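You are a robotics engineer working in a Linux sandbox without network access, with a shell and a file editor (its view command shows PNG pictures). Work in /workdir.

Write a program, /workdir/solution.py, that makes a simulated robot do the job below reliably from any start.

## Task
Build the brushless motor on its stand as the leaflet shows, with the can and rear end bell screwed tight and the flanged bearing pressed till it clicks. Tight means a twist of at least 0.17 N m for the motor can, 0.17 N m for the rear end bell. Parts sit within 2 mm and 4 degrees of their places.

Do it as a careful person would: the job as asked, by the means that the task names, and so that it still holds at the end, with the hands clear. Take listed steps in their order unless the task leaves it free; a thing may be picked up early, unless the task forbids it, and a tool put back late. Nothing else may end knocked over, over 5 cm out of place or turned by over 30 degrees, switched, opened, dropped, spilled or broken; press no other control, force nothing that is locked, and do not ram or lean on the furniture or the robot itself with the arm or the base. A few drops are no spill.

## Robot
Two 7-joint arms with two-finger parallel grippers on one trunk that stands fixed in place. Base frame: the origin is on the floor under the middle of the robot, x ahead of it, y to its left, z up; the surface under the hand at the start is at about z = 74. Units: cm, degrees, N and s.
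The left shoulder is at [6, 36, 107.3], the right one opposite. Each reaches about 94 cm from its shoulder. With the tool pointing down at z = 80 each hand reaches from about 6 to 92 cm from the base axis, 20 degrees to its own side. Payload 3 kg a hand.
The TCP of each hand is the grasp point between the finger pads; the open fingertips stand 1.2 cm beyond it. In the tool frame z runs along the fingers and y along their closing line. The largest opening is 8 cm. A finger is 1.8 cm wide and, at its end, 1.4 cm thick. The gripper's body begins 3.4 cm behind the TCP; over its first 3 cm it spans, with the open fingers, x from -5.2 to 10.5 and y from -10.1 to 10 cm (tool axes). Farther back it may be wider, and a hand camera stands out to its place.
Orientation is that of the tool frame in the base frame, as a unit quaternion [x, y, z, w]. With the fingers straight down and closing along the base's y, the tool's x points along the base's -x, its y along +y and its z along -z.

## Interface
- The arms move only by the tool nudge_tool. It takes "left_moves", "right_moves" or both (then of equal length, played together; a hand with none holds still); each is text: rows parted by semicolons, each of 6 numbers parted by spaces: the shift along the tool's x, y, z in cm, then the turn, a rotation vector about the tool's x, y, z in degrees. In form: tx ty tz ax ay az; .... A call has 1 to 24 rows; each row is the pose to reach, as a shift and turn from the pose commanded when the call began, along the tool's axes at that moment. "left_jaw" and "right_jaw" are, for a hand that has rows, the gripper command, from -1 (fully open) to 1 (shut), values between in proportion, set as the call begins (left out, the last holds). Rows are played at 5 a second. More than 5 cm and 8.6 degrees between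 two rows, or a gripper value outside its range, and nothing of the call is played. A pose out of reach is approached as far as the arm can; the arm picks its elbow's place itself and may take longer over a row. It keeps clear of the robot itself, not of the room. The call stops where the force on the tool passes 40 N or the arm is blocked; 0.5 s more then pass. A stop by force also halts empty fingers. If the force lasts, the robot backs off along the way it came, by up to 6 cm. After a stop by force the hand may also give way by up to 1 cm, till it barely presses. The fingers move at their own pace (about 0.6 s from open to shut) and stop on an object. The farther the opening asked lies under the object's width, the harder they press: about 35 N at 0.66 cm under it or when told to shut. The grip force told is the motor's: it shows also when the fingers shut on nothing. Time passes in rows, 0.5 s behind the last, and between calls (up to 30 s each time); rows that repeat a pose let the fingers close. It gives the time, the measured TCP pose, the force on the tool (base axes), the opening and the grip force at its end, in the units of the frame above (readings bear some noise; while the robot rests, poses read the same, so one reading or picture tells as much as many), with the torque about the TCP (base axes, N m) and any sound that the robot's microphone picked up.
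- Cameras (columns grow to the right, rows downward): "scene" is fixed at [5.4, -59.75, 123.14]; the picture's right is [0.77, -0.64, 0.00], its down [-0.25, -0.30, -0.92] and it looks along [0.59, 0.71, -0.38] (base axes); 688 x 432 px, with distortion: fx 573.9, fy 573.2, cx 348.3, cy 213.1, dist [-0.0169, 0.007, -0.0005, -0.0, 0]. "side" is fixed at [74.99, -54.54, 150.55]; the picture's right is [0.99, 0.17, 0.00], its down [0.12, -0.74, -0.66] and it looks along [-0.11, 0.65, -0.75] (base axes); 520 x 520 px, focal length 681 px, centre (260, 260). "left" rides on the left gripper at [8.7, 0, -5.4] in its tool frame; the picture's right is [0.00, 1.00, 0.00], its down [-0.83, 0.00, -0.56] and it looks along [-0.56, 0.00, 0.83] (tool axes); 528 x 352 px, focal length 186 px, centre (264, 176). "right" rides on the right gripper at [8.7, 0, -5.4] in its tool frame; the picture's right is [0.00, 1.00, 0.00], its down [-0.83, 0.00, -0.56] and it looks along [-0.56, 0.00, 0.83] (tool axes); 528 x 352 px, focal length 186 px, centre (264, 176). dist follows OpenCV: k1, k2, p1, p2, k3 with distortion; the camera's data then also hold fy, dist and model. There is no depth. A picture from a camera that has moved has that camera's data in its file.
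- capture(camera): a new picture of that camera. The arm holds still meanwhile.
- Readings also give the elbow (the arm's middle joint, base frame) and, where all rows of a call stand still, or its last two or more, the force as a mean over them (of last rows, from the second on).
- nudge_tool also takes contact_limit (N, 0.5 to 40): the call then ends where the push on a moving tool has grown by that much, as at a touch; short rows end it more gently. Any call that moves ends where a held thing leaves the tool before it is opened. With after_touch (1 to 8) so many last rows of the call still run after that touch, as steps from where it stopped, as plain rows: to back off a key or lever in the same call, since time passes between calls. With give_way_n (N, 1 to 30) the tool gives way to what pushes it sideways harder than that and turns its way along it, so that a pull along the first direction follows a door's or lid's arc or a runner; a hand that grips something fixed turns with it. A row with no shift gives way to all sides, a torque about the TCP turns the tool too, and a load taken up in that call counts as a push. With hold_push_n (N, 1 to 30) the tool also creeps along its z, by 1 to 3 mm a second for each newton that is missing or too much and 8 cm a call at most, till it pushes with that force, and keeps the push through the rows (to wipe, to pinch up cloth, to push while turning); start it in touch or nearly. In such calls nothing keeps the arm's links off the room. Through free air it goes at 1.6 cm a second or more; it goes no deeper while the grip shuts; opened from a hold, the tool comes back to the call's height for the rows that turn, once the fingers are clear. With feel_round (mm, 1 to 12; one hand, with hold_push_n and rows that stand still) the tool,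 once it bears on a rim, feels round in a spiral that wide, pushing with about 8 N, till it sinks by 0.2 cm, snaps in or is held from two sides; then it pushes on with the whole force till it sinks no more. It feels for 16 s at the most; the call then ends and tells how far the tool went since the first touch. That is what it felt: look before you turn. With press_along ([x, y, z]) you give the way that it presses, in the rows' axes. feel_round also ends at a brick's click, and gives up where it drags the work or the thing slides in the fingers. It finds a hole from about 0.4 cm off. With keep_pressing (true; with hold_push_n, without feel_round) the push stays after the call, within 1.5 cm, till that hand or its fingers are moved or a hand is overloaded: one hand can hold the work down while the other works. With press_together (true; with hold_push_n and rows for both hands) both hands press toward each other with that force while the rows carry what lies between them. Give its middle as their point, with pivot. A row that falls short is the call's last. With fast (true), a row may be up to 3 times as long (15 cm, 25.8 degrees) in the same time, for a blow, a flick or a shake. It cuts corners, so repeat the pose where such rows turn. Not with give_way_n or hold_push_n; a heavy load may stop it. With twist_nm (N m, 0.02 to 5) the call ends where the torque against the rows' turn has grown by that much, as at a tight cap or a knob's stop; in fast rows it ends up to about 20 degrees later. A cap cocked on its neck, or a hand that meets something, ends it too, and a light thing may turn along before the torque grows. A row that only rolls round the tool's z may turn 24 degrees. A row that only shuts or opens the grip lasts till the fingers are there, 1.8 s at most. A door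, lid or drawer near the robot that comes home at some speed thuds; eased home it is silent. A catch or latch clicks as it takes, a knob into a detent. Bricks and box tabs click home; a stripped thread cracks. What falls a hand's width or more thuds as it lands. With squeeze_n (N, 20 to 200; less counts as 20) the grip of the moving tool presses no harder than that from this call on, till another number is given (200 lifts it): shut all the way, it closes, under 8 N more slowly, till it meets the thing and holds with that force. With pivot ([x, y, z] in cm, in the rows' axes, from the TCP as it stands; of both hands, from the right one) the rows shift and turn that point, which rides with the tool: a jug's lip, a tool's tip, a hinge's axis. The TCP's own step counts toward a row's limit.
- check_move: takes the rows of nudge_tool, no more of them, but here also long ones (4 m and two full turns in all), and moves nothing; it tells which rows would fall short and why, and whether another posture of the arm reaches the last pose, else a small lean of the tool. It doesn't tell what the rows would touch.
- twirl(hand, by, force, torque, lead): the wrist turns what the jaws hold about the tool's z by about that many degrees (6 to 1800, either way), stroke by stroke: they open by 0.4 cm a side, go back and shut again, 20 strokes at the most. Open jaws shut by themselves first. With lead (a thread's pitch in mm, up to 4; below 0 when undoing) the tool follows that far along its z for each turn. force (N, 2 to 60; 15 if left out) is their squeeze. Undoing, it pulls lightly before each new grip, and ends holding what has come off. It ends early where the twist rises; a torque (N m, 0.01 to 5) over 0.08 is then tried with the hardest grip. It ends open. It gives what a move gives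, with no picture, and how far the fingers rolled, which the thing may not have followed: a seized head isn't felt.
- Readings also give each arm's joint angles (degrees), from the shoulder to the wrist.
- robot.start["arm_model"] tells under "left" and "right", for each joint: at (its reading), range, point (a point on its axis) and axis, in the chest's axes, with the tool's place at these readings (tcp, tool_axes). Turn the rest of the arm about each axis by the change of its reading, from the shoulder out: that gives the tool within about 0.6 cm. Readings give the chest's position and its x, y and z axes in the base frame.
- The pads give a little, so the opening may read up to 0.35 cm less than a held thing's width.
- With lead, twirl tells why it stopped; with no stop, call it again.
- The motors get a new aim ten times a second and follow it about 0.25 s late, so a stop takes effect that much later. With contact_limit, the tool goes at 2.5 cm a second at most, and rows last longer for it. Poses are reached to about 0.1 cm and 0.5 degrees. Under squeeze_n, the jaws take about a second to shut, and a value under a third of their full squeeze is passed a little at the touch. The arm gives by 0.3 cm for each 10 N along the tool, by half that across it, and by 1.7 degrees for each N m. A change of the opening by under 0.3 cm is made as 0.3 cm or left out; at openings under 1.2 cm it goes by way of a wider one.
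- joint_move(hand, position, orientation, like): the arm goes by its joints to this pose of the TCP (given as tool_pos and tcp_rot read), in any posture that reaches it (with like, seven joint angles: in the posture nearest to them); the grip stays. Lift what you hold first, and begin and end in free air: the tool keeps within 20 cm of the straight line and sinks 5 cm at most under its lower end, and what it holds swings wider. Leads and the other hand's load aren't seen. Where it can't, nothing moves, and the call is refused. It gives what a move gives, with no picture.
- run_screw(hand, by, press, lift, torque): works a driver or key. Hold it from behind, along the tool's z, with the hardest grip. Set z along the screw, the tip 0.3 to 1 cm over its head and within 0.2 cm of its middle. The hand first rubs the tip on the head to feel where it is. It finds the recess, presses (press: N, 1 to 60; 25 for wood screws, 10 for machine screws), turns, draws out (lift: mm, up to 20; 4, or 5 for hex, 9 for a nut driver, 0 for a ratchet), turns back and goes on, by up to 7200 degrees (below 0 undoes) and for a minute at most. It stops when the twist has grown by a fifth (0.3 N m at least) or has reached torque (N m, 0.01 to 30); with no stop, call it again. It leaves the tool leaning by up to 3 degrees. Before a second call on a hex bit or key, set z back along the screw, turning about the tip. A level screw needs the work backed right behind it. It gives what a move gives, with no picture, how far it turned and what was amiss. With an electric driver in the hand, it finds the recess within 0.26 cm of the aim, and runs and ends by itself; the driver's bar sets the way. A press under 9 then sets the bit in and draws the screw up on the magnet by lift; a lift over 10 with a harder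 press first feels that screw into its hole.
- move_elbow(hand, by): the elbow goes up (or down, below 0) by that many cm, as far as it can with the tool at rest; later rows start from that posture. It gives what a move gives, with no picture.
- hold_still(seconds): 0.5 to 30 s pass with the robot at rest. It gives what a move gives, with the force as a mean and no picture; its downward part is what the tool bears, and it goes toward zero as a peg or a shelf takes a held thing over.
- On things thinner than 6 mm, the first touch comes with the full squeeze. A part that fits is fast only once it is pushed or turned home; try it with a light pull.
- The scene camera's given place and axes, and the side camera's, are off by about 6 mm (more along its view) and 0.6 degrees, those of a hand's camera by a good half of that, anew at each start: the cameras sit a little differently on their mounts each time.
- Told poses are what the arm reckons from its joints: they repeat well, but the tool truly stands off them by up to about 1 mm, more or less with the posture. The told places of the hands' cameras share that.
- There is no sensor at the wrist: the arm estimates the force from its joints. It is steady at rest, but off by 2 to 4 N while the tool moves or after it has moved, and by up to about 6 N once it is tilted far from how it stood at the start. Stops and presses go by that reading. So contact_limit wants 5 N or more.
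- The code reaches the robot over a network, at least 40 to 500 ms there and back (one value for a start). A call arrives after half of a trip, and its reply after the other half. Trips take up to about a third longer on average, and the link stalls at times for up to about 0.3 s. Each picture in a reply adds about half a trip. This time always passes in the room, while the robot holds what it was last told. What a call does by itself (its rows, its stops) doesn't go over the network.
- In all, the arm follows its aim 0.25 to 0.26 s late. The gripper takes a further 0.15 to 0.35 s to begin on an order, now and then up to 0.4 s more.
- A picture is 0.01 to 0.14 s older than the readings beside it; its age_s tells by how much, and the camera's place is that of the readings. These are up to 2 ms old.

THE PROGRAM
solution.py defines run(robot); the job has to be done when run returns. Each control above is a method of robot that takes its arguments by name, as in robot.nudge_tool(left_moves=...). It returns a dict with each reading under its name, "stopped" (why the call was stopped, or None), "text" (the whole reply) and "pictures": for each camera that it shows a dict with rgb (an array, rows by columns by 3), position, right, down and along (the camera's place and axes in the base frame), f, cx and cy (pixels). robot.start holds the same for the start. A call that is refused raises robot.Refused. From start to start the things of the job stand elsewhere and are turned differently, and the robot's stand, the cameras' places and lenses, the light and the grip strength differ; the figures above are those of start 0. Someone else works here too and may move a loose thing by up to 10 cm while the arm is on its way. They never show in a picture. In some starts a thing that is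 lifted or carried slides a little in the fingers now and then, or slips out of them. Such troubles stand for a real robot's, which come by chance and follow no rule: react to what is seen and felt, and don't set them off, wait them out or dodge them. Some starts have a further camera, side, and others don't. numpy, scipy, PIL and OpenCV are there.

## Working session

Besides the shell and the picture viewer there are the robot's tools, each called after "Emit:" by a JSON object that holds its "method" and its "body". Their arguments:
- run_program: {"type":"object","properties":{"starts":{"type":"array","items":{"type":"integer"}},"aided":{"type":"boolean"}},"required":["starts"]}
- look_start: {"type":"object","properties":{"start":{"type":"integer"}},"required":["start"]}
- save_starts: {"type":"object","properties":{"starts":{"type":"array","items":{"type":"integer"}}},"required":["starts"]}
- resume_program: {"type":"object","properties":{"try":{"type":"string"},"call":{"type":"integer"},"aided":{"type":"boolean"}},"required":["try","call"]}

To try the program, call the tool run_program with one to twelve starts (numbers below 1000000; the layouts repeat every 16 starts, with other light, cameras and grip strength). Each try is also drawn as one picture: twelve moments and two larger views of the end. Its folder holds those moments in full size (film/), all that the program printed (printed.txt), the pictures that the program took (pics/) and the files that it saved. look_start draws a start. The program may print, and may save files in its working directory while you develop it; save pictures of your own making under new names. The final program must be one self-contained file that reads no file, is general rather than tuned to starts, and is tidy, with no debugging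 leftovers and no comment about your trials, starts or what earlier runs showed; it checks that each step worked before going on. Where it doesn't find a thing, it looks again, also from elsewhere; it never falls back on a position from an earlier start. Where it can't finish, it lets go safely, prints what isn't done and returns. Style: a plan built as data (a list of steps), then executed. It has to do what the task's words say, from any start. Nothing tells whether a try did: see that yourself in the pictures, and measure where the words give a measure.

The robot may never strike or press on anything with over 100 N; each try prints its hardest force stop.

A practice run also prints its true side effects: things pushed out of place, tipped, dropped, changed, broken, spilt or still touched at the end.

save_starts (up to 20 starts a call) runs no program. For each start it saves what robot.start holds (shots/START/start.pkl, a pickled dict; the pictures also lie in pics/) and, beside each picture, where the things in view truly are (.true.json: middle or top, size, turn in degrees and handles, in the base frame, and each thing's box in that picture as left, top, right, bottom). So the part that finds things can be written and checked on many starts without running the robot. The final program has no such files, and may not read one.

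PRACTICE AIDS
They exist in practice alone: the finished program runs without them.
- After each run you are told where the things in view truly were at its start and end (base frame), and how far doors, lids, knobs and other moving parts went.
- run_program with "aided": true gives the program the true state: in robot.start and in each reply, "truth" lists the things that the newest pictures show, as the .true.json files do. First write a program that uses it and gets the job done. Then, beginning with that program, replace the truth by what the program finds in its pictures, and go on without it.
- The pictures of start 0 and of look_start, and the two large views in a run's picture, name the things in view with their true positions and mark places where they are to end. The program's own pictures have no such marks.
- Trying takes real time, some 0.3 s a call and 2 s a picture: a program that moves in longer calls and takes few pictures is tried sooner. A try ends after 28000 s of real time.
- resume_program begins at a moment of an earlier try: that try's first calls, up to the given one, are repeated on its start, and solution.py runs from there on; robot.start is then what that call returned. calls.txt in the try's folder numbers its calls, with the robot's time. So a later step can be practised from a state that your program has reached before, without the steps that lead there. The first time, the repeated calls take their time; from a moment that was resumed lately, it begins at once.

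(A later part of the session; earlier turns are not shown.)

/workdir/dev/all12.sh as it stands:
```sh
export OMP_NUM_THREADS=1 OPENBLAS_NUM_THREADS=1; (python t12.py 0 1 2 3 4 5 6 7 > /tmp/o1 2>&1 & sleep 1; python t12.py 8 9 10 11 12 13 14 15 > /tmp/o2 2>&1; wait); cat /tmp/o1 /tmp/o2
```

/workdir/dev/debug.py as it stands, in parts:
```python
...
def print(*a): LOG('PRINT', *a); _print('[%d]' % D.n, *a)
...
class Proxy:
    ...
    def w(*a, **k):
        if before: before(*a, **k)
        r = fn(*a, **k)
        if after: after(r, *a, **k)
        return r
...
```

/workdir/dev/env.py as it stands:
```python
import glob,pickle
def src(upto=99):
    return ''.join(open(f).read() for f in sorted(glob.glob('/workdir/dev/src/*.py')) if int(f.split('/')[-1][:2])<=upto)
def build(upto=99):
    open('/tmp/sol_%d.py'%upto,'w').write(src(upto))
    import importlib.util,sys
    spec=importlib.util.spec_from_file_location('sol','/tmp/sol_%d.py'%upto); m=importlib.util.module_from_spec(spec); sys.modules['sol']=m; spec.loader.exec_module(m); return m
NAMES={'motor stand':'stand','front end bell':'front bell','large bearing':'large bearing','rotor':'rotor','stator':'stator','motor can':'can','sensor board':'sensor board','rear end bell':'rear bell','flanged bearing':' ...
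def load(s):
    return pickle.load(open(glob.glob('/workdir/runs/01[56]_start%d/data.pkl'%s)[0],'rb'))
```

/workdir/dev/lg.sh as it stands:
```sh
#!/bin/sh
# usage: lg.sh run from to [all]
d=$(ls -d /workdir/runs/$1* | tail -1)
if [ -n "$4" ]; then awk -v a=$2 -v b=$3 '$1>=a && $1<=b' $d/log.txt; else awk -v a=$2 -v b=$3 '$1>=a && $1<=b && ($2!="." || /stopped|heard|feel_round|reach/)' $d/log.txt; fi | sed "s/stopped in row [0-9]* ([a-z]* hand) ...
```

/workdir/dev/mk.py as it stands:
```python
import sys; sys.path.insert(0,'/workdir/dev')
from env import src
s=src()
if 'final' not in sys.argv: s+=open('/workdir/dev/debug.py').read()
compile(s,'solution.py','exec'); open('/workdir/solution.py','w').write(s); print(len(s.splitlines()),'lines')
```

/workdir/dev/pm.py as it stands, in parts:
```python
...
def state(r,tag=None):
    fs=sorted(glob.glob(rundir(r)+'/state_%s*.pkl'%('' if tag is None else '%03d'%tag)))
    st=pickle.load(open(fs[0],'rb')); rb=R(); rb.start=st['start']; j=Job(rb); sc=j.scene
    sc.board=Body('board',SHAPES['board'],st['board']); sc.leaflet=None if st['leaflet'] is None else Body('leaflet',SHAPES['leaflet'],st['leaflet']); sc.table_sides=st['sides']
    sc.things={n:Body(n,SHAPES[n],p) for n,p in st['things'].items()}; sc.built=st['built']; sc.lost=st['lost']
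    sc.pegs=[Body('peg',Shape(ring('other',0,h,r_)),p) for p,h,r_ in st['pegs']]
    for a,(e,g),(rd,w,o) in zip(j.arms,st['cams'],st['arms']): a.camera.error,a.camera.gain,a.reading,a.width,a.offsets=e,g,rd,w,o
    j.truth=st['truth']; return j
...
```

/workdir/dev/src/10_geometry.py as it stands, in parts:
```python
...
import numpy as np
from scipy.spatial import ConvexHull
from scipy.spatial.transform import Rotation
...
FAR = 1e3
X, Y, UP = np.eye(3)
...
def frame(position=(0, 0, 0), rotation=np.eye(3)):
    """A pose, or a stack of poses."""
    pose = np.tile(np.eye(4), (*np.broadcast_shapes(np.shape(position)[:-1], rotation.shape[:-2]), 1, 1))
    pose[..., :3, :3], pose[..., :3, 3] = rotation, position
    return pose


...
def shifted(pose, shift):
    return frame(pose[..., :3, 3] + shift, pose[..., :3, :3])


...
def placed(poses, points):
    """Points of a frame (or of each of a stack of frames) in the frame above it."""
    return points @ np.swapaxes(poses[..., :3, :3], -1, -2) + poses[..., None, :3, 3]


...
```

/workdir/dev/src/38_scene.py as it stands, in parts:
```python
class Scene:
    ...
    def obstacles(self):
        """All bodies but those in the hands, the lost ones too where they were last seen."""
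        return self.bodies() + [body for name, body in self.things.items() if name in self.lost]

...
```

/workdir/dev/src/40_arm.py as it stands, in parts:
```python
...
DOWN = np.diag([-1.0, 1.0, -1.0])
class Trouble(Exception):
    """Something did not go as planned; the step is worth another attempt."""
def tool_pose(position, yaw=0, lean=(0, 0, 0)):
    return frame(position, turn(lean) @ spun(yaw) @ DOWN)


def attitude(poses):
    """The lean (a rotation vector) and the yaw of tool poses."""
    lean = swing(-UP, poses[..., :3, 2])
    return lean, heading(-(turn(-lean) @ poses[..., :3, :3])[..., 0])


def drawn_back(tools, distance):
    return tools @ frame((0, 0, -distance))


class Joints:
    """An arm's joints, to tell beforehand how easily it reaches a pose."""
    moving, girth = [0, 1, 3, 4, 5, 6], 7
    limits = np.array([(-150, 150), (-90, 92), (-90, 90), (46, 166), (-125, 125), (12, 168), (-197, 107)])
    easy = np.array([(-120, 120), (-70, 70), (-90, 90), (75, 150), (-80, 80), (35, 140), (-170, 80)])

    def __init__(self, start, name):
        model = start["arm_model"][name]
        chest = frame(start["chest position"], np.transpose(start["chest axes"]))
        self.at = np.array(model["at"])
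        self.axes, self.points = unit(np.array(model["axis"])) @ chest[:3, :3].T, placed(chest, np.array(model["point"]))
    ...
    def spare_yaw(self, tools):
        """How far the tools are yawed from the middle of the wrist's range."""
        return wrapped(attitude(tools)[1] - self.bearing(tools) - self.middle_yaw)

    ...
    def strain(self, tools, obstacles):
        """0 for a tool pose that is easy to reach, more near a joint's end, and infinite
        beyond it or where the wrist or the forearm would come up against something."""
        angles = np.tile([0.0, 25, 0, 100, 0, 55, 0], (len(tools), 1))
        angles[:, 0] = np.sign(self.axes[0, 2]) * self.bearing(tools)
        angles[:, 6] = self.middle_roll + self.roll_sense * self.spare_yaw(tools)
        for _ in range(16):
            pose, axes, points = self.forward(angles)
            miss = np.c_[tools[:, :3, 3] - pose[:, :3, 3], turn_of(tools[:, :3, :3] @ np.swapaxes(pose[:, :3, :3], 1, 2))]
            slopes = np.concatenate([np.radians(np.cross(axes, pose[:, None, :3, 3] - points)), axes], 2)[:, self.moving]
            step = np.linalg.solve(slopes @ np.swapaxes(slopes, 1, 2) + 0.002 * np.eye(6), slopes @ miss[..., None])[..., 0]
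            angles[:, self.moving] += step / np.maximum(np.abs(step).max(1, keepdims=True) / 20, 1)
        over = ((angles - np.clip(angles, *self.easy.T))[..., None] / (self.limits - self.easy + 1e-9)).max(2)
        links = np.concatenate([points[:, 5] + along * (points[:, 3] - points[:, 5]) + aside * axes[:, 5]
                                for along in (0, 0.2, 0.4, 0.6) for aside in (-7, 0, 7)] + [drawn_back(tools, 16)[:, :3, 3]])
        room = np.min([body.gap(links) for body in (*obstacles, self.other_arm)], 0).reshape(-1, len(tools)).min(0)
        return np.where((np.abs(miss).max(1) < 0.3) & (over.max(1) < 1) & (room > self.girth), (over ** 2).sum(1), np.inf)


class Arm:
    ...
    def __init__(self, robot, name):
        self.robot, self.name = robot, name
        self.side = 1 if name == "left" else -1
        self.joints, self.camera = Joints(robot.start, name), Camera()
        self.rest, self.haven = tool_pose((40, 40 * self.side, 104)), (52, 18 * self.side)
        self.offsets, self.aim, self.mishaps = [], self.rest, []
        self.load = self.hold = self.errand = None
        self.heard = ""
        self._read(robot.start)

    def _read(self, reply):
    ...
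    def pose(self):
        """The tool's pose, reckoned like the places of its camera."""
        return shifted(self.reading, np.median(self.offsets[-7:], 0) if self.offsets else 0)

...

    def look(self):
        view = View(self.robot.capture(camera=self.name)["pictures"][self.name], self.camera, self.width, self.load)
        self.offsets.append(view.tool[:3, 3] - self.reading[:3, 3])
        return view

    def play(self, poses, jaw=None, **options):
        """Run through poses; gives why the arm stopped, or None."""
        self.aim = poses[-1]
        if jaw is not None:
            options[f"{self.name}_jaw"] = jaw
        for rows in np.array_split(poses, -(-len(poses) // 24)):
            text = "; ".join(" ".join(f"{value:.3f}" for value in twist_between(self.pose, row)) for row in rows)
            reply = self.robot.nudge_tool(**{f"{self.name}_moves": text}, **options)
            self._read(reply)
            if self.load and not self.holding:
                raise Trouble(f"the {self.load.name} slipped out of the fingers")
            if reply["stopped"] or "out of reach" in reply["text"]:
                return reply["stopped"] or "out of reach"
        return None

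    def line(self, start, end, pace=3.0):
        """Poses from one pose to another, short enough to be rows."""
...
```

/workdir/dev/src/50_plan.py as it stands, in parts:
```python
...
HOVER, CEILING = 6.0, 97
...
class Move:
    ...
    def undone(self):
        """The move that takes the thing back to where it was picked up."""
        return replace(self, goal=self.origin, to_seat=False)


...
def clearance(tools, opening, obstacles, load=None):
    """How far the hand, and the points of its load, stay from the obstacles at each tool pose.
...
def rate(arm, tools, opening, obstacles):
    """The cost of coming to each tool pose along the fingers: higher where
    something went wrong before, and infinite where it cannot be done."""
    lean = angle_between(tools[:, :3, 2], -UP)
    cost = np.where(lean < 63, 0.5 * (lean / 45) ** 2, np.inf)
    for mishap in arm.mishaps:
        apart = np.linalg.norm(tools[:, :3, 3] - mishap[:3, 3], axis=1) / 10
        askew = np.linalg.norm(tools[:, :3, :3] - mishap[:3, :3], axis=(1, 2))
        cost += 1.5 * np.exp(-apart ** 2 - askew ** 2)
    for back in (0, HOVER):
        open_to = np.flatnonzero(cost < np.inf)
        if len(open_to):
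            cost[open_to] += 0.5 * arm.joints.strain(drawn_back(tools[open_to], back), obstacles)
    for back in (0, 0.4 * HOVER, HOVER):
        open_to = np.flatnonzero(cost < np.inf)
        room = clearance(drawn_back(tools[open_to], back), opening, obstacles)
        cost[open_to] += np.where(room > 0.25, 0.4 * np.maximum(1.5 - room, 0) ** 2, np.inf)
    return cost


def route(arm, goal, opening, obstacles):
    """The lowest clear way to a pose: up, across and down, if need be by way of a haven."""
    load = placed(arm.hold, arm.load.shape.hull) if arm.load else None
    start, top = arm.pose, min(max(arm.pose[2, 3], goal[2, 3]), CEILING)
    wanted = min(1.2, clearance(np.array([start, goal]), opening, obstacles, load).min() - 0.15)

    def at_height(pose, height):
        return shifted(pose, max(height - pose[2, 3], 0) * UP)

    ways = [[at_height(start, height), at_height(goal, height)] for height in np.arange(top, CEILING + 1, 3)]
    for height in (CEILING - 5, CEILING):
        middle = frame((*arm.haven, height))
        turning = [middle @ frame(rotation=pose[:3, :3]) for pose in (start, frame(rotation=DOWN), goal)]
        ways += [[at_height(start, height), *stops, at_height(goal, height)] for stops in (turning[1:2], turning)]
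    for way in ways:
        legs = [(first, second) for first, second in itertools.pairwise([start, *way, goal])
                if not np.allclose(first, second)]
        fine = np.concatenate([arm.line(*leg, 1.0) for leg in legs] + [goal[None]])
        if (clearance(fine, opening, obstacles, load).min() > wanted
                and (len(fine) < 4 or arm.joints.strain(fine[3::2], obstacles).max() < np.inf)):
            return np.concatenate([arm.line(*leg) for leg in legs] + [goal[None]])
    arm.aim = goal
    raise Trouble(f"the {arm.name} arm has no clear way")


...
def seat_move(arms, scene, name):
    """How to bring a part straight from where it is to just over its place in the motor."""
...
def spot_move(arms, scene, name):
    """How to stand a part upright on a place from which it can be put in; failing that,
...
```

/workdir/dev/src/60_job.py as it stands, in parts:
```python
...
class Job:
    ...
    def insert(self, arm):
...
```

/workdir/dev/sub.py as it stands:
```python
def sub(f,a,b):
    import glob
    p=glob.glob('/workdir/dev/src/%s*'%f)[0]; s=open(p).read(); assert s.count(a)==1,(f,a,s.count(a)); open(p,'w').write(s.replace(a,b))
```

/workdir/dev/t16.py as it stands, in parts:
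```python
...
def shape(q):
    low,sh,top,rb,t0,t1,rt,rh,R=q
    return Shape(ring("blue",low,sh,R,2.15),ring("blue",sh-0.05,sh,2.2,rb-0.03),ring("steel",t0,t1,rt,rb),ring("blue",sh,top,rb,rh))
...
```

```bash
cd /workdir && grep -h -i "leant" runs/029*/log.txt | cut -c1-420 | head; grep -l -i "leant" runs/*/log.txt; cat task* 2>/dev/null | head -5; ls; nproc; free -g | head -2
```

```text
160   . l rows 3 {} [65.54, 13.3, 80.0] f [-0.2, 0.2, 0.0] mz 0.04 w 4.91 t 321.5 J [64, 63, -39, 85, -18, 69, -55] the left forearm leant on something, up to 5 N
163   . l rows 7 {'contact_limit': 6} [65.78, 13.17, 79.19] f [-1.8, 1.2, 2.8] mz 0.25 w 4.91 t 325.4 J [63, 64, -39, 84, -18, 69, -54] the left forearm leant on something, up to 28 N
164   . l rows 6 {} [65.51, 13.14, 84.38] f [-1.0, 0.3, 0.6] mz -0.14 w 4.91 t 327.2 J [65, 58, -40, 87, -20, 71, -56] the left forearm leant on something, up to 27 N
168   . l rows 3 {} [65.49, 13.27, 79.99] f [-0.7, -0.8, 1.7] mz 0.16 w 4.91 t 331.1 J [64, 64, -39, 84, -19, 70, -54] the left forearm leant on something, up to 4 N
171   . l rows 7 {'contact_limit': 6} [65.89, 13.15, 79.25] f [-0.4, -0.5, 0.9] mz 0.03 w 4.91 t 335.1 J [63, 65, -38, 83, -18, 70, -53] the left forearm leant on something, up to 42 N
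172   . l rows 6 {} [65.5, 13.17, 84.32] f [-0.3, 0.1, -0.7] mz -0.2 w 4.91 t 336.9 J [66, 59, -41, 87, -20, 72, -56] the left forearm leant on something, up to 42 N
runs/025_start0/log.txt
runs/029_start16/log.txt
dev
pics
runs
shots
solution.py
start0
v
2
               total        used        free      shared  buff/cache   available
Mem:               3           0           3           0           0           3
```

```bash
cd /workdir/dev && python mk.py final
```

```text
1794 lines
```

Emit:
{"method": "run_program", "body": {"starts": [21,25,26,27]}}

```text
start 21: the program ran to its end; ended at 896 s after 447 calls; force stops 0; side effects: none; picture: runs/030_start21/film.png
truly, at the start (base frame, cm): motor stand middle [75.7, 7.5, 76.7], turned -89.0 degrees; front end bell middle [64.7, 9.5, 75.6], turned 168.0 degrees; large bearing middle [77.8, 24.5, 75.7], turned -89.0 degrees; rotor middle [68.5, 16.8, 79.8], turned -89.0 degrees; stator middle [59.9, 24.1, 77.2], turned 82.0 degrees; sensor board middle [78.6, -9.5, 75.9], turned -89.0 degrees; motor can middle [89.3, 24.3, 76.5], turned 24.0 degrees; rear end bell middle [61.4, -4.1, 75.7], turned 18.0 degrees; flanged bearing middle [69.1, -9.7, 75.7], turned -89.0 degrees; blue parts board middle [70.7, 7.3, 75.6], turned -89.0 degrees
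truly, at the end (base frame, cm): motor stand middle [75.7, 7.4, 76.7], turned -89.0 degrees; front end bell middle [75.7, 7.3, 78.8], turned 88.0 degrees; large bearing middle [75.7, 7.3, 79.5], turned -101.0 degrees; rotor middle [75.7, 7.3, 81.6], turned -91.0 degrees; stator middle [75.7, 7.2, 82.0], turned 77.0 degrees; sensor board middle [75.7, 7.2, 85.5], turned -99.0 degrees; motor can middle [75.7, 7.3, 82.1], turned -87.0 degrees; rear end bell middle [75.7, 7.3, 85.5], turned 17.0 degrees; flanged bearing middle [75.7, 7.3, 86.5], turned 36.0 degrees
Trouble: the can slipped out of the fingers
Trouble: the flanged bearing slipped out of the fingers
The motor is built.

start 25: the program ran to its end; ended at 760 s after 368 calls; force stops 0; side effects: none; picture: runs/030_start25/film.png
truly, at the start (base frame, cm): motor stand middle [46.7, -5.8, 76.7], turned 72.0 degrees; front end bell middle [74.2, 11.8, 75.6], turned -27.0 degrees; large bearing middle [69.0, 20.5, 75.7], turned -98.0 degrees; rotor middle [58.5, 14.4, 79.8], turned -98.0 degrees; stator middle [65.9, 12.6, 77.2], turned 78.0 degrees; sensor board middle [64.1, -13.2, 75.9], turned -98.0 degrees; motor can middle [73.7, 1.2, 77.1], turned -30.0 degrees; rear end bell middle [51.9, 9.3, 75.7], turned -4.0 degrees; flanged bearing middle [54.7, -11.8, 75.7], turned -98.0 degrees; blue parts board middle [59.1, 4.7, 75.6], turned -98.0 degrees; motor leaflet middle [89.5, 2.5, 87.3], turned -89.0 degrees
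truly, at the end (base frame, cm): motor stand middle [46.9, -5.7, 76.7], turned 71.0 degrees; front end bell middle [46.9, -5.7, 78.8], turned -111.0 degrees; large bearing middle [46.8, -5.6, 79.5], turned -100.0 degrees; rotor middle [46.8, -5.6, 81.6], turned -103.0 degrees; stator middle [46.9, -5.6, 82.0], turned 75.0 degrees; sensor board middle [46.8, -5.7, 85.5], turned -106.0 degrees; motor can middle [46.9, -5.7, 82.1], turned 155.0 degrees; rear end bell middle [46.9, -5.7, 85.5], turned -3.0 degrees; flanged bearing middle [46.9, -5.7, 86.5], turned -99.0 degrees
Trouble: the stator is not where it was
The motor is built.

start 26: the program ran to its end; ended at 780 s after 521 calls; force stops 0; side effects: none; picture: runs/030_start26/film.png
truly, at the start (base frame, cm): motor stand middle [73.2, 5.1, 76.7], turned -30.0 degrees; front end bell middle [57.6, 29.6, 75.6], turned 176.0 degrees; large bearing middle [75.4, 30.3, 75.7], turned -97.0 degrees; rotor middle [65.1, 24.0, 79.8], turned -97.0 degrees; stator middle [68.9, 39.9, 76.0], turned -1.0 degrees; sensor board middle [71.3, -3.4, 75.9], turned -97.0 degrees; motor can middle [80.5, 23.1, 77.3], turned -175.0 degrees; rear end bell middle [60.9, 8.7, 75.7], turned -79.0 degrees; flanged bearing middle [61.9, -2.3, 75.7], turned -97.0 degrees; blue parts board middle [65.9, 14.3, 75.6], turned -97.0 degrees
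truly, at the end (base frame, cm): motor stand middle [73.0, 4.9, 76.7], turned -31.0 degrees; front end bell middle [73.0, 4.9, 78.8], turned 146.0 degrees; large bearing middle [73.0, 4.9, 79.5], turned -102.0 degrees; rotor middle [73.0, 4.9, 81.6], turned -98.0 degrees; stator middle [73.0, 4.9, 82.0], turned -49.0 degrees; sensor board middle [73.0, 4.9, 85.5], turned -97.0 degrees; motor can middle [73.0, 4.9, 82.1], turned 69.0 degrees; rear end bell middle [73.0, 4.9, 85.5], turned -83.0 degrees; flanged bearing middle [73.0, 4.9, 86.5], turned -100.0 degrees
The motor is built.

start 27: the program ran to its end; ended at 209 s after 102 calls; force stops 0; side effects: none; picture: runs/030_start27/film.png
truly, at the start (base frame, cm): motor stand middle [67.2, -3.4, 76.7], turned -2.0 degrees; front end bell middle [57.6, 16.2, 75.5], turned 90.0 degrees; large bearing middle [72.2, 12.2, 75.7], turned -89.0 degrees; rotor middle [62.8, 4.4, 79.8], turned -89.0 degrees; stator middle [54.5, 2.1, 77.2], turned 49.0 degrees; sensor board middle [72.9, -21.8, 75.9], turned -89.0 degrees; motor can middle [68.7, -14.2, 77.3], turned 107.0 degrees; rear end bell middle [57.8, -9.6, 75.7], turned 103.0 degrees; flanged bearing middle [63.4, -22.0, 75.7], turned -89.0 degrees; blue parts board middle [65.0, -5.0, 75.6], turned -89.0 degrees; motor leaflet middle [91.0, -2.3, 87.3], turned -91.0 degrees
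truly, at the end (base frame, cm): motor stand middle [67.2, -3.4, 76.7], turned -2.0 degrees; front end bell middle [67.2, -3.3, 78.8], turned 178.0 degrees; large bearing middle [67.2, -3.3, 79.5], turned -93.0 degrees; rotor middle [67.2, -3.3, 81.6], turned -90.0 degrees; stator middle [67.2, -3.2, 82.0], turned 51.0 degrees; sensor board middle [72.9, -21.8, 75.9], turned -89.0 degrees; motor can middle [68.7, -14.2, 77.3], turned 107.0 degrees; rear end bell middle [57.8, -9.6, 75.7], turned 103.0 degrees; flanged bearing middle [63.4, -22.0, 75.7], turned -89.0 degrees
Trouble: the left arm has no clear way
Trouble: the left arm has no clear way
Trouble: the left arm has no clear way
Trouble: the left arm has no clear way
Trouble: the left arm has no clear way
Trouble: the left arm has no clear way
Trouble: the left arm has no clear way
Trouble: the left arm has no clear way
Not done: put on the motor can; screw the motor can tight; lay the sensor board on; put on the rear end bell; screw the rear end bell tight; put in the flanged bearing; press the flanged bearing till it clicks; take the hands away
```

```bash
cd /workdir/dev && python mk.py
```

```text
1868 lines
```

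Emit:
{"method": "run_program", "body": {"starts": [27], "aided": true}}

```text
start 27: the program ran to its end; ended at 293 s after 141 calls; force stops 0; side effects: none; picture: runs/031_start27/film.png
truly, at the start (base frame, cm): motor stand middle [67.2, -3.4, 76.7], turned -2.0 degrees; front end bell middle [57.6, 16.2, 75.5], turned 90.0 degrees; large bearing middle [72.2, 12.2, 75.7], turned -89.0 degrees; rotor middle [62.8, 4.4, 79.8], turned -89.0 degrees; stator middle [54.5, 2.1, 77.2], turned 49.0 degrees; sensor board middle [72.9, -21.8, 75.9], turned -89.0 degrees; motor can middle [68.7, -14.2, 77.3], turned 107.0 degrees; rear end bell middle [57.8, -9.6, 75.7], turned 103.0 degrees; flanged bearing middle [63.4, -22.0, 75.7], turned -89.0 degrees; blue parts board middle [65.0, -5.0, 75.6], turned -89.0 degrees; motor leaflet middle [91.0, -2.3, 87.3], turned -91.0 degrees
truly, at the end (base frame, cm): motor stand middle [67.2, -3.4, 76.7], turned -2.0 degrees; front end bell middle [67.2, -3.4, 78.8], turned 178.0 degrees; large bearing middle [67.2, -3.4, 79.5], turned -92.0 degrees; rotor middle [67.3, -3.4, 81.6], turned -88.0 degrees; stator middle [67.3, -3.4, 82.0], turned 48.0 degrees; sensor board middle [72.9, -21.8, 75.9], turned -89.0 degrees; motor can middle [68.7, -14.2, 77.3], turned 107.0 degrees; rear end bell middle [57.8, -9.6, 75.7], turned 103.0 degrees; flanged bearing middle [63.4, -22.0, 75.7], turned -89.0 degrees
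[34] Trouble: the front bell slipped out of the fingers
[135] Trouble: the left arm has no clear way
[137] Trouble: the left arm has no clear way
[139] Trouble: the left arm has no clear way
[139] Trouble: the left arm has no clear way
[139] Trouble: the left arm has no clear way
[139] Trouble: the left arm has no clear way
[139] Trouble: the left arm has no clear way
[139] Trouble: the left arm has no clear way
[141] Not done: put on the motor can; screw the motor can tight; lay the sensor board on; put on the rear end bell; screw the rear end bell tight; put in the flanged bearing; press the flanged bearing till it clicks; take the hands away
```

```bash
cd /workdir/dev && W=220 sh lg.sh 031 120 141 all; ls ../runs/031*/state*
```

```text
120 . l rows 6 {cl: 8} [54.35, 2.08, 78.93] f [-0.5, -2.5, 1.0] mz 0.16 w 5.85  
121 sight True stator est [54.5 1.96 77.18] tilt 0.0 ERR [ 0. -0.14 -0.02] tt 0 [0.80/198]
122 . l rows 2 {} [54.41, 2.02, 78.91] f [-0.9, -2.4, 1.4] mz 0.09 w 5.85  
123 . l rows 2 {} [54.47, 2.11, 79.01] f [-0.6, -0.6, 1.1] mz 0.02 w 5.85  
124 . l rows 2 {} [54.42, 2.01, 79.03] f [-1.1, -0.8, 0.4] mz 0.0 w 5.85  
125 . l rows 1 {squeeze_n: 30, left_jaw: 1} [54.43, 2.06, 79.04] f [-0.7, -0.7, 0.9] mz 0.05 w 4.0  
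126 . l rows 4 {} [54.37, 2.1, 80.96] f [-0.9, -1.1, -2.5] mz -0.09 w 4.0  
127 . l rows 12 {} [67.3, -3.38, 94.79] f [-1.8, -0.2, -0.5] mz 0.07 w 4.0  
128 motor True rotor est [67.3 -3.47 81.61] tilt 0.0 ERR [ 0. -0.07 0.01] tt 0 [0.09/111, 0.71/223, 1.00/1, 0.78/85]
128 load stator est [67.39 -3.48 93.01] tilt 0.9 ERR [-0.01 -0.08 0.01] tt 0 hold [ 0.01 -0.02 1.79] [0.86/158]
129 . l rows 7 {cl: 6} [67.26, -3.34, 91.76] f [0.5, -1.7, -1.0] mz 0.05 w 4.0  
130 motor True rotor est [67.31 -3.46 81.62] tilt 0.0 ERR [ 0.01 -0.06 0.02] tt 0 [0.09/111, 0.72/217, 1.00/4, 0.92/67]
130 load stator est [67.35 -3.43 89.96] tilt 0.8 ERR [ 0.05 -0.03 0.06] tt 0 hold [ 0. -0.02 1.83] [0.81/158]
131 . l rows 7 {cl: 6} [67.24, -3.41, 88.63] f [-0.3, -0.5, -2.1] mz 0.1 w 4.0  
132 . l rows 21 {cl: 6} [67.25, -3.38, 83.85] f [0.3, -0.7, -1.9] mz 0.23 w 4.0  TOUCH; 
133 . l rows 1 {left_jaw: -0.45} [67.26, -3.39, 83.86] f [0.2, -0.8, 0.7] mz 0.24 w 5.8  
134 . l rows 6 {} [67.26, -3.29, 89.83] f [-0.4, -1.6, 0.8] mz -0.05 w 5.8  
135 motor True rotor est [67.34 -3.49 81.61] tilt 0.0 ERR [ 0.04 -0.09 0.01] tt 0 [0.11/102, 0.53/149, 0.00/0, 0.61/69]
135 SEATED True stator est [67.34 -3.49 82.01] tilt 0.0 ERR [ 0.04 -0.09 0.01] tt 0 [0.66/166] [67.3, -3.4, 82.0]
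135 ===== put_in can cpu 55
135 PICK can left pitch 30 lean 60 to [67.34 -3.49 82.86] True
135 PRINT Trouble: the left arm has no clear way
135 ===== recover cpu 56
136 . l rows 1 {left_jaw: -0.75} [67.24, -3.31, 89.8] f [-0.4, -1.5, 0.7] mz -0.05 w 6.99  
137 . l rows 6 {} [67.23, -3.21, 95.82] f [-1.0, 0.1, 0.4] mz -0.13 w 6.99  
137 ===== put_in can cpu 56
137 PICK can left pitch 30 lean 60 to [67.34 -3.49 82.86] True
137 PRINT Trouble: the left arm has no clear way
137 ===== recover cpu 56
138 . l rows 1 {left_jaw: -1.0} [67.23, -3.21, 95.81] f [-1.0, 0.1, 0.3] mz -0.13 w 8.01  
139 . l rows 2 {} [67.24, -3.24, 96.93] f [2.0, -1.5, 1.1] mz -0.02 w 8.01  
139 ===== put_in can cpu 56
139 PICK can left pitch 30 lean 60 to [67.34 -3.49 82.86] True
139 PRINT Trouble: the left arm has no clear way
139 ===== recover cpu 57
139 ===== put_in can cpu 57
139 PICK can left pitch 30 lean 60 to [67.34 -3.49 82.86] True
139 PRINT Trouble: the left arm has no clear way
139 ===== recover cpu 57
139 ===== put_in can cpu 57
139 PICK can left pitch 30 lean 60 to [67.34 -3.49 82.86] True
139 PRINT Trouble: the left arm has no clear way
139 ===== recover cpu 58
139 ===== put_in can cpu 58
139 PICK can left pitch 30 lean 60 to [67.34 -3.49 82.86] True
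139 PRINT Trouble: the left arm has no clear way
139 ===== recover cpu 58
139 ===== put_in can cpu 58
139 PICK can left pitch 30 lean 60 to [67.34 -3.49 82.86] True
139 PRINT Trouble: the left arm has no clear way
139 ===== recover cpu 59
139 ===== put_in can cpu 59
139 PICK can left pitch 30 lean 60 to [67.34 -3.49 82.86] True
139 PRINT Trouble: the left arm has no clear way
139 ===== recover cpu 59
139 ===== give_up cpu 59
140 . l rows 13 {left_jaw: -1.0} [52.89, 19.26, 100.67] f [1.0, -1.4, 1.2] mz 0.12 w 8.01  
141 . l rows 13 {left_jaw: -1.0} [39.96, 40.12, 104.17] f [-0.3, -1.9, 0.1] mz 0.06 w 8.01  
141 PRINT Not done: put on the motor can; screw the motor can tight; lay the sensor board on; put on the rear end bell; screw the rear end bell tight; put in the flanged bearing; press the flanged bearing till it clicks;
../runs/031_start27/state_023.pkl
../runs/031_start27/state_034.pkl
../runs/031_start27/state_135.pkl
../runs/031_start27/state_137.pkl
../runs/031_start27/state_139.pkl
```

```bash
cd /workdir/dev && cat > t17.py <<'E'
from pm import *
j=state('031',135); sc=j.scene; arm=j.arms[0]
m=seat_move(j.arms,sc,'can'); b=sc.things['can']
print(m.cost,m.arm.name); T=b.pose@m.symmetry@m.grasp; goal=drawn_back(T,HOVER)
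print(T, attitude(T), arm.joints.spare_yaw(T))
obst=sc.obstacles(); opening=m.opening
start=arm.pose; top=min(max(arm.pose[2, 3], goal[2, 3]), CEILING)
def at_height(pose, height): return shifted(pose, max(height - pose[2, 3], 0) * UP)
for h in (0,2,4,6,8,10,12,14,16):
    g=shifted(goal,h*UP)[None]; print(h,clearance(g,opening,obst),arm.joints.strain(g,obst),arm.joints.strain(g,[]))
ways = [[at_height(start, height), at_height(goal, height)] for height in np.arange(top, CEILING + 1, 3)]
for height in (CEILING - 5, CEILING):
    middle = frame((*arm.haven, height))
    turning = [middle @ frame(rotation=pose[:3, :3]) for pose in (start, frame(rotation=DOWN), goal)]
    ways += [[at_height(start, height), *stops, at_height(goal, height)] for stops in (turning[1:2], turning)]
print('wanted',clearance(np.array([start, goal]), opening, obst))
for way in ways:
    legs = [(first, second) for first, second in itertools.pairwise([start, *way, goal]) if not np.allclose(first, second)]
    print([ ('%.2f'%clearance(arm.line(*l,1.0),opening,obst).min(), '%.2f'%arm.joints.strain(arm.line(*l,1.0),obst).max()) for l in legs])
m2=spot_move(j.arms,sc,'can'); print(m2.cost,m2.arm.name,m2.goal)
E
python t17.py
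```

```text
2.7582405628425337 left
[[  0.48   0.29   0.83  66.4 ]
 [  0.15  -0.96   0.25 -14.95]
 [  0.86   0.    -0.51  77.5 ]
 [  0.     0.     0.     1.  ]] (array([ 17.14, -57.13,   0.  ]), np.float64(-163.29610404752597)) -77.8872817155937
0 [2.] [0.] [0.]
2 [2.] [0.] [0.]
4 [2.] [0.] [0.]
6 [2.] [0.] [0.]
8 [2.] [inf] [inf]
10 [2.] [inf] [inf]
12 [2.] [inf] [inf]
14 [2.] [inf] [inf]
16 [2.] [inf] [inf]
wanted [2. 2.]
[('2.00', 'inf'), ('2.00', 'inf')]
[('2.00', '0.00'), ('2.00', 'inf'), ('2.00', 'inf')]
[('2.00', '0.00'), ('2.00', 'inf'), ('2.00', 'inf')]
[('2.00', '0.00'), ('2.00', '0.00'), ('2.00', 'inf'), ('2.00', 'inf')]
[('2.00', '0.00'), ('2.00', '0.00'), ('2.00', '0.00'), ('2.00', '0.56'), ('2.00', 'inf'), ('2.00', 'inf')]
[('2.00', '0.00'), ('2.00', '0.00'), ('2.00', 'inf'), ('2.00', 'inf')]
[('2.00', '0.00'), ('2.00', '0.00'), ('2.00', '0.00'), ('2.00', '0.37'), ('2.00', 'inf'), ('2.00', 'inf')]
1.0479449688817486 left [[ 0.94 -0.34  0.   54.65]
 [ 0.34  0.94  0.   11.72]
 [ 0.    0.    1.   77.9 ]
 [ 0.    0.    0.    1.  ]]
```

```bash
cd /workdir/dev && cat > p.py <<'E'
from sub import sub
sub('40','moving, girth = [0, 1, 3, 4, 5, 6], 7','moving, girth = [0, 1, 3, 4, 5, 6], 8.5')
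sub('40','for aside in (-7, 0, 7)]','for aside in (-9, 0, 9)]')
sub('40','''            if reply["stopped"] or "out of reach" in reply["text"]:
''','''            if "leant on" in reply["text"] and not self.leaning:
                self.leaning = True
                raise Trouble(f"the {self.name} arm leant on something")
            self.leaning = "leant on" in reply["text"]
            if reply["stopped"] or "out of reach" in reply["text"]:
''')
sub('40','''        self.heard = ""
        self._read(robot.start)''','''        self.heard, self.leaning = "", False
        self._read(robot.start)''')
sub('40','''    def look(self):
        view''','''    def misgivings(self, tools):
        """How much has gone wrong before near each of these tool poses."""
        mishaps = np.reshape(self.mishaps, (-1, 1, 4, 4))
        apart = np.linalg.norm(tools[:, :3, 3] - mishaps[..., :3, 3], axis=2) / 10
        askew = np.linalg.norm(tools[:, :3, :3] - mishaps[..., :3, :3], axis=(2, 3))
        return np.exp(-apart ** 2 - askew ** 2).sum(0)

    def look(self):
        view''')
sub('50','''    cost = np.where(lean < 63, 0.5 * (lean / 45) ** 2, np.inf)
    for mishap in arm.mishaps:
        apart = np.linalg.norm(tools[:, :3, 3] - mishap[:3, 3], axis=1) / 10
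        askew = np.linalg.norm(tools[:, :3, :3] - mishap[:3, :3], axis=(1, 2))
        cost += 1.5 * np.exp(-apart ** 2 - askew ** 2)
''','''    cost = np.where(lean < 63, 0.5 * (lean / 45) ** 2 + 1.5 * arm.misgivings(tools), np.inf)
''')
sub('50','''    """The lowest clear way to a pose: up, across and down, if need be by way of a haven."""
    load = placed(arm.hold, arm.load.shape.hull) if arm.load else None
    start, top = arm.pose, min(max(arm.pose[2, 3], goal[2, 3]), CEILING)
    wanted = min(1.2, clearance(np.array([start, goal]), opening, obstacles, load).min() - 0.15)

    def at_height(pose, height):
        return shifted(pose, max(height - pose[2, 3], 0) * UP)

    ways = [[at_height(start, height), at_height(goal, height)] for height in np.arange(top, CEILING + 1, 3)]
    for height in (CEILING - 5, CEILING):
        middle = frame((*arm.haven, height))
        turning = [middle @ frame(rotation=pose[:3, :3]) for pose in (start, frame(rotation=DOWN), goal)]
        ways += [[at_height(start, height), *stops, at_height(goal, height)] for stops in (turning[1:2], turning)]
    for way in ways:
        legs = [(first, second) for first, second in itertools.pairwise([start, *way, goal])
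                if not np.allclose(first, second)]
        fine = np.concatenate([arm.line(*leg, 1.0) for leg in legs] + [goal[None]])
        if (clearance(fine, opening, obstacles, load).min() > wanted
                and (len(fine) < 4 or arm.joints.strain(fine[3::2], obstacles).max() < np.inf)):
            return np.concatenate([arm.line(*leg) for leg in legs] + [goal[None]])
    arm.aim = goal
    raise Trouble(f"the {arm.name} arm has no clear way")
''','''    """A clear way to a pose.  The best is one that goes up, across and down; failing that,
    the shortest one through places over its two ends and over the arm's haven."""
    start, load = arm.pose, placed(arm.hold, arm.load.shape.hull) if arm.load else None
    wanted = min(1.2, clearance(np.array([start, goal]), opening, obstacles, load).min() - 0.15)

    def is_clear(first, second):
        poses = arm.line(first, second, 1.0)
        return (clearance(poses, opening, obstacles, load).min() > wanted
                and (len(poses) < 3 or arm.joints.strain(poses[2::2], obstacles).max() < np.inf))

    def through(stops):
        return np.concatenate([arm.line(*leg) for leg in itertools.pairwise(stops) if not np.allclose(*leg)] + [goal[None]])

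    def at_height(pose, height):
        return shifted(pose, max(height - pose[2, 3], 0) * UP)

    for height in np.arange(min(max(start[2, 3], goal[2, 3]), CEILING), CEILING + 1, 3):
        stops = [start, at_height(start, height), at_height(goal, height), goal]
        if all(is_clear(*leg) for leg in itertools.pairwise(stops)):
            return through(stops)

    havens = [frame((*arm.haven, 0), pose[:3, :3]) for pose in (start, goal, tool_pose(UP))]
    uprights = [tool_pose(pose[:3, 3], attitude(pose)[1]) for pose in (start, goal)]
    stops = np.array([start, goal] + [at_height(pose, height) for pose in (start, goal, *havens, *uprights)
                                      for height in np.linspace(CEILING - 12, CEILING, 4) if height > pose[2, 3] + 1])
    lengths = np.array([[len(arm.line(first, second)) + 2.0 for second in stops] for first in stops])
    barred = (clearance(stops, opening, obstacles, load) < wanted) | (arm.joints.strain(stops, obstacles) == np.inf)
    lengths[2:][barred[2:]] = np.inf
    passable = functools.cache(lambda first, second: is_clear(stops[first], stops[second]))
    while True:
        distances, sources = dijkstra(lengths, indices=0, return_predecessors=True)
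        if distances[1] == np.inf:
            arm.aim = goal
            raise Trouble(f"the {arm.name} arm has no clear way")
        path = [1]
        while path[0]:
            path.insert(0, sources[path[0]])
        blocked = [leg for leg in itertools.pairwise(path) if not passable(*leg)]
        if not blocked:
            return through(stops[path])
        lengths[tuple(np.transpose(blocked))] = np.inf
''')
sub('10','from scipy.spatial import ConvexHull','from scipy.sparse.csgraph import dijkstra\nfrom scipy.spatial import ConvexHull')
E
python p.py && cat > t17.py <<'E'
from pm import *
j=state('031',135); sc=j.scene; arm=j.arms[0]
m=seat_move(j.arms,sc,'can'); b=sc.things['can']
print(m.cost,m.arm and m.arm.name); T=b.pose@m.symmetry@m.grasp; goal=drawn_back(T,HOVER)
t=time.time(); w=route(arm,goal,m.opening,sc.obstacles()); print(time.time()-t); print(np.c_[w[:,:3,3],attitude(w)[0],attitude(w)[1]])
E
python t17.py
```

```text
2.7582405628425337 left
0.3143177032470703
[[  67.34   -3.39   91.42   -0.11   -0.07    0.   -171.74]
 [  67.34   -3.39   93.      0.     -0.      0.   -171.74]
 [  66.75   -4.69   91.75    1.71   -5.71    0.   -170.89]
 [  66.16   -6.     90.51    3.43  -11.43    0.   -170.05]
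 [  65.57   -7.3    89.26    5.14  -17.14    0.   -169.21]
 [  64.98   -8.61   88.01    6.86  -22.85    0.   -168.36]
 [  64.39   -9.92   86.77    8.57  -28.56    0.   -167.52]
 [  63.8   -11.22   85.52   10.29  -34.28    0.   -166.67]
 [  63.21  -12.53   84.27   12.    -39.99    0.   -165.83]
 [  62.62  -13.83   83.03   13.71  -45.7     0.   -164.98]
 [  62.03  -15.14   81.78   15.43  -51.41    0.   -164.14]
 [  61.44  -16.44   80.53   17.14  -57.13    0.   -163.3 ]
 [  61.44  -16.44   80.53   17.14  -57.13    0.   -163.3 ]]
```

```bash
cd /workdir/dev && cat > p.py <<'E'
from sub import sub
sub('50','''        poses = arm.line(first, second, 1.0)
        return (clearance(poses, opening, obstacles, load).min() > wanted
                and (len(poses) < 3 or arm.joints.strain(poses[2::2], obstacles).max() < np.inf))
''','''        """A leg may begin where the arm is cramped, but not lead there."""
        poses = np.r_[[first], arm.line(first, second, 1.0)]
        if clearance(poses, opening, obstacles, load).min() < wanted:
            return False
        easy = arm.joints.strain(poses[::-2], obstacles) < np.inf
        return easy[0] and (easy[1:] <= easy[:-1]).all()
''')
sub('40','''                self.leaning = True
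''','''                self.leaning, self.errand = True, self.errand and self.errand.undone()
''')
sub('60','''        for _ in range(5):
            for arm in self.arms:
                if arm.load and arm.errand.to_seat:''','''        for dearest in (3.5, FAR, FAR, FAR, FAR):
            for arm in self.arms:
                if arm.load and arm.errand.to_seat:''')
sub('60','''            move = seat_move(self.arms, self.scene, name) or spot_move(self.arms, self.scene, name)
''','''            move = seat_move(self.arms, self.scene, name)
            if move.cost > dearest:
                move = spot_move(self.arms, self.scene, name) or move
''')
E
python p.py && python t17.py | head -3; grep -h leant ../runs/025_start0/log.txt | cut -c1-250 | head -3; ls /tmp/found*.pkl | wc -l; time sh all12.sh
```

```text
2.7582405628425337 left
0.3911476135253906
[[  67.34   -3.39   91.42   -0.11   -0.07    0.   -171.74]
137   . l rows 20 {} [70.15, 4.39, 83.02] f [0.5, 0.4, -1.5] mz -0.01 w 4.94 t 256.0 the left forearm leant on something, up to 46 N | hardest press of base, trunk or arm so far: 46 N | stops so far: 1 | stopped in row 20 (left hand): the arm was blo
138   . l rows 6 {} [70.07, 4.39, 88.92] f [1.0, -2.4, -0.7] mz 0.15 w 4.94 t 257.8 the left forearm leant on something, up to 5 N | hardest press of base, trunk or arm so far: 46 N | stops so far: 1
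139   . l rows 6 {} [69.78, 4.6, 83.02] f [-1.5, -1.2, -1.6] mz -0.1 w 4.94 t 259.4 the left forearm leant on something, up to 20 N | hardest press of base, trunk or arm so far: 46 N | stops so far: 2 | stopped in row 5 (left hand): the arm was block
16
0 [0. 0.] can: r p90 w6.3 lean 6>0 c1.8 | can: l p60 w5.0 lean 30>60 c1.2 t 19
1 [0. 0.] can: r p60 w5.0 lean 29>60 c1.1 | rear bell seat r p15 w5.0 lean 15>15 c1.3 | flanged bearing seat r p15 w1.9 lean 15>15 c1.5 t 18
2 [0. 0.] front bell seat l p15 w4.2 lean 3>15 c2.0 | can: r p120 w5.0 lean 28>30 c4.4 | can: l p60 w5.0 lean 30>60 c1.3 t 16
3 [0. 0.] can: l p60 w5.0 lean 30>60 c1.6 | rear bell seat r p30 w5.0 lean 19>30 c2.3 t 14
4 [0. 0.] can: l p90 w5.0 lean 13>0 c1.6 | can: l p60 w5.0 lean 30>60 c0.9 | rear bell seat l p15 w5.0 lean 2>15 c1.1 | flanged bearing seat r p15 w1.9 lean 15>15 c1.7 t 20
5 [ 0. inf] can: l p90 w6.3 lean 24>0 c2.3 | can: l p45 w5.0 lean 45>45 c1.5 | sensor board seat r p15 w4.0 lean 15>15 c1.3 t 17
6 [0. 0.] stator: r p75 w4.0 lean 18>15 c3.2 | stator: r p60 w4.0 lean 30>60 c1.4 | can: l p90 w5.0 lean 1>0 c1.6 | can: r p60 w5.0 lean 31>60 c1.1 t 42
7 [inf inf] stand r p15 w5.0 lean 15>15 c1.5 | large bearing seat l p15 w2.2 lean 15>15 c1.9 | stator seat l p30 w4.0 lean 12>30 c1.9 | can seat l p30 w5.0 lean 59>30 c3.2 t 14
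8 [0. 0.] front bell seat l p30 w4.2 lean 17>30 c2.1 | can: l p90 w5.0 lean 1>0 c1.3 | can: r p60 w5.0 lean 30>60 c1.2 t 22
9 [0.  0.1] can: l p105 w5.0 lean 8>15 c1.9 | can: r p60 w5.0 lean 30>60 c1.1 t 21
10 [0.  0.6] stator: l p60 w4.0 lean 31>60 c2.0 | can: l p90 w6.3 lean 6>0 c1.9 | can: l p45 w5.0 lean 45>45 c1.5 t 22
11 [0. 0.] can seat l p30 w5.0 lean 59>30 c3.0 t 9
12 [0.2 inf] can: r p60 w5.0 lean 29>60 c1.0 | sensor board seat l p15 w4.0 lean 15>15 c1.3 t 14
13 [ 0. inf] can: l p60 w5.0 lean 29>60 c1.8 | sensor board seat l p15 w4.0 lean 15>15 c1.2 t 14
14 [0. 0.] can: l p60 w5.0 lean 33>60 c2.2 | rear bell seat r p15 w5.0 lean 2>15 c1.0 t 14
15 [0. 0.] can: l p60 w5.0 lean 33>60 c2.6 t 14
real	2m40.570s
user	4m40.717s
sys	0m6.623s
```

```bash
cd /workdir/runs && for d in 0[2-3]*; do [ -f $d/log.txt ] && grep -B3 -h "slipped out" $d/log.txt | grep -E "^[0-9]+ +\. " | tail -1 | sed "s/^/$d /; s/'//g; s/ t [0-9.]* J [^]]*]/ /; s/ f \[[^]]*\] mz [-0-9.]*//" | cut -c1-230; done; grep -c "slipped out" */log.txt | grep -v ":0" | wc -l; ls */log.txt | wc -l
```

```text
024_start3 59   . r rows 10 {} [59.17, -2.05, 84.76] w 1.85 t 159.4 stopped in row 5 (right hand): the held thing left the tool; the commanded pose is now the measured one
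025_start11 261   . r rows 7 {contact_limit: 6} [67.35, -3.39, 89.49] w 1.22 t 592.7 stopped in row 7 (right hand): the held thing left the tool; the commanded pose is now the measured one
025_start12 269   . l rows 4 {} [72.4, -12.04, 79.12] w 0.3 t 480.1 stopped in row 2 (left hand): the held thing left the tool; the commanded pose is now the measured one
025_start5 276   . r rows 4 {} [78.77, -9.41, 79.15] w 0.83 t 614.4 stopped in row 2 (right hand): the held thing left the tool; the commanded pose is now the measured one
028_start13 200   . l rows 4 {} [76.0, -0.78, 78.36] w 3.2  stopped in row 2 (left hand): the held thing left the tool; the commanded pose is now the measured one
028_start15 36   . l rows 12 {} [72.76, 9.04, 84.85] w 1.63  stopped in row 4 (left hand): the held thing left the tool; the commanded pose is now the measured one
028_start8 56   . l rows 23 {} [69.76, 5.07, 99.94] w 3.23  heard: thud | stopped in row 4 (left hand): the held thing left the tool; the commanded pose is now the measured one
029_start17 72   . r rows 6 {} [45.44, 3.09, 86.41] w 0.68  stopped in row 6 (right hand): the held thing left the tool; the commanded pose is now the measured one
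029_start23 341   . r rows 4 {} [67.62, -2.25, 78.48] w 3.66  stopped in row 4 (right hand): the held thing left the tool; the commanded pose is now the measured one
031_start27 34   . l rows 23 {} [59.1, 13.35, 90.8] w 0.88  heard: thud | stopped in row 7 (left hand): the held thing left the tool; the commanded pose is now the measured one
10
63
```

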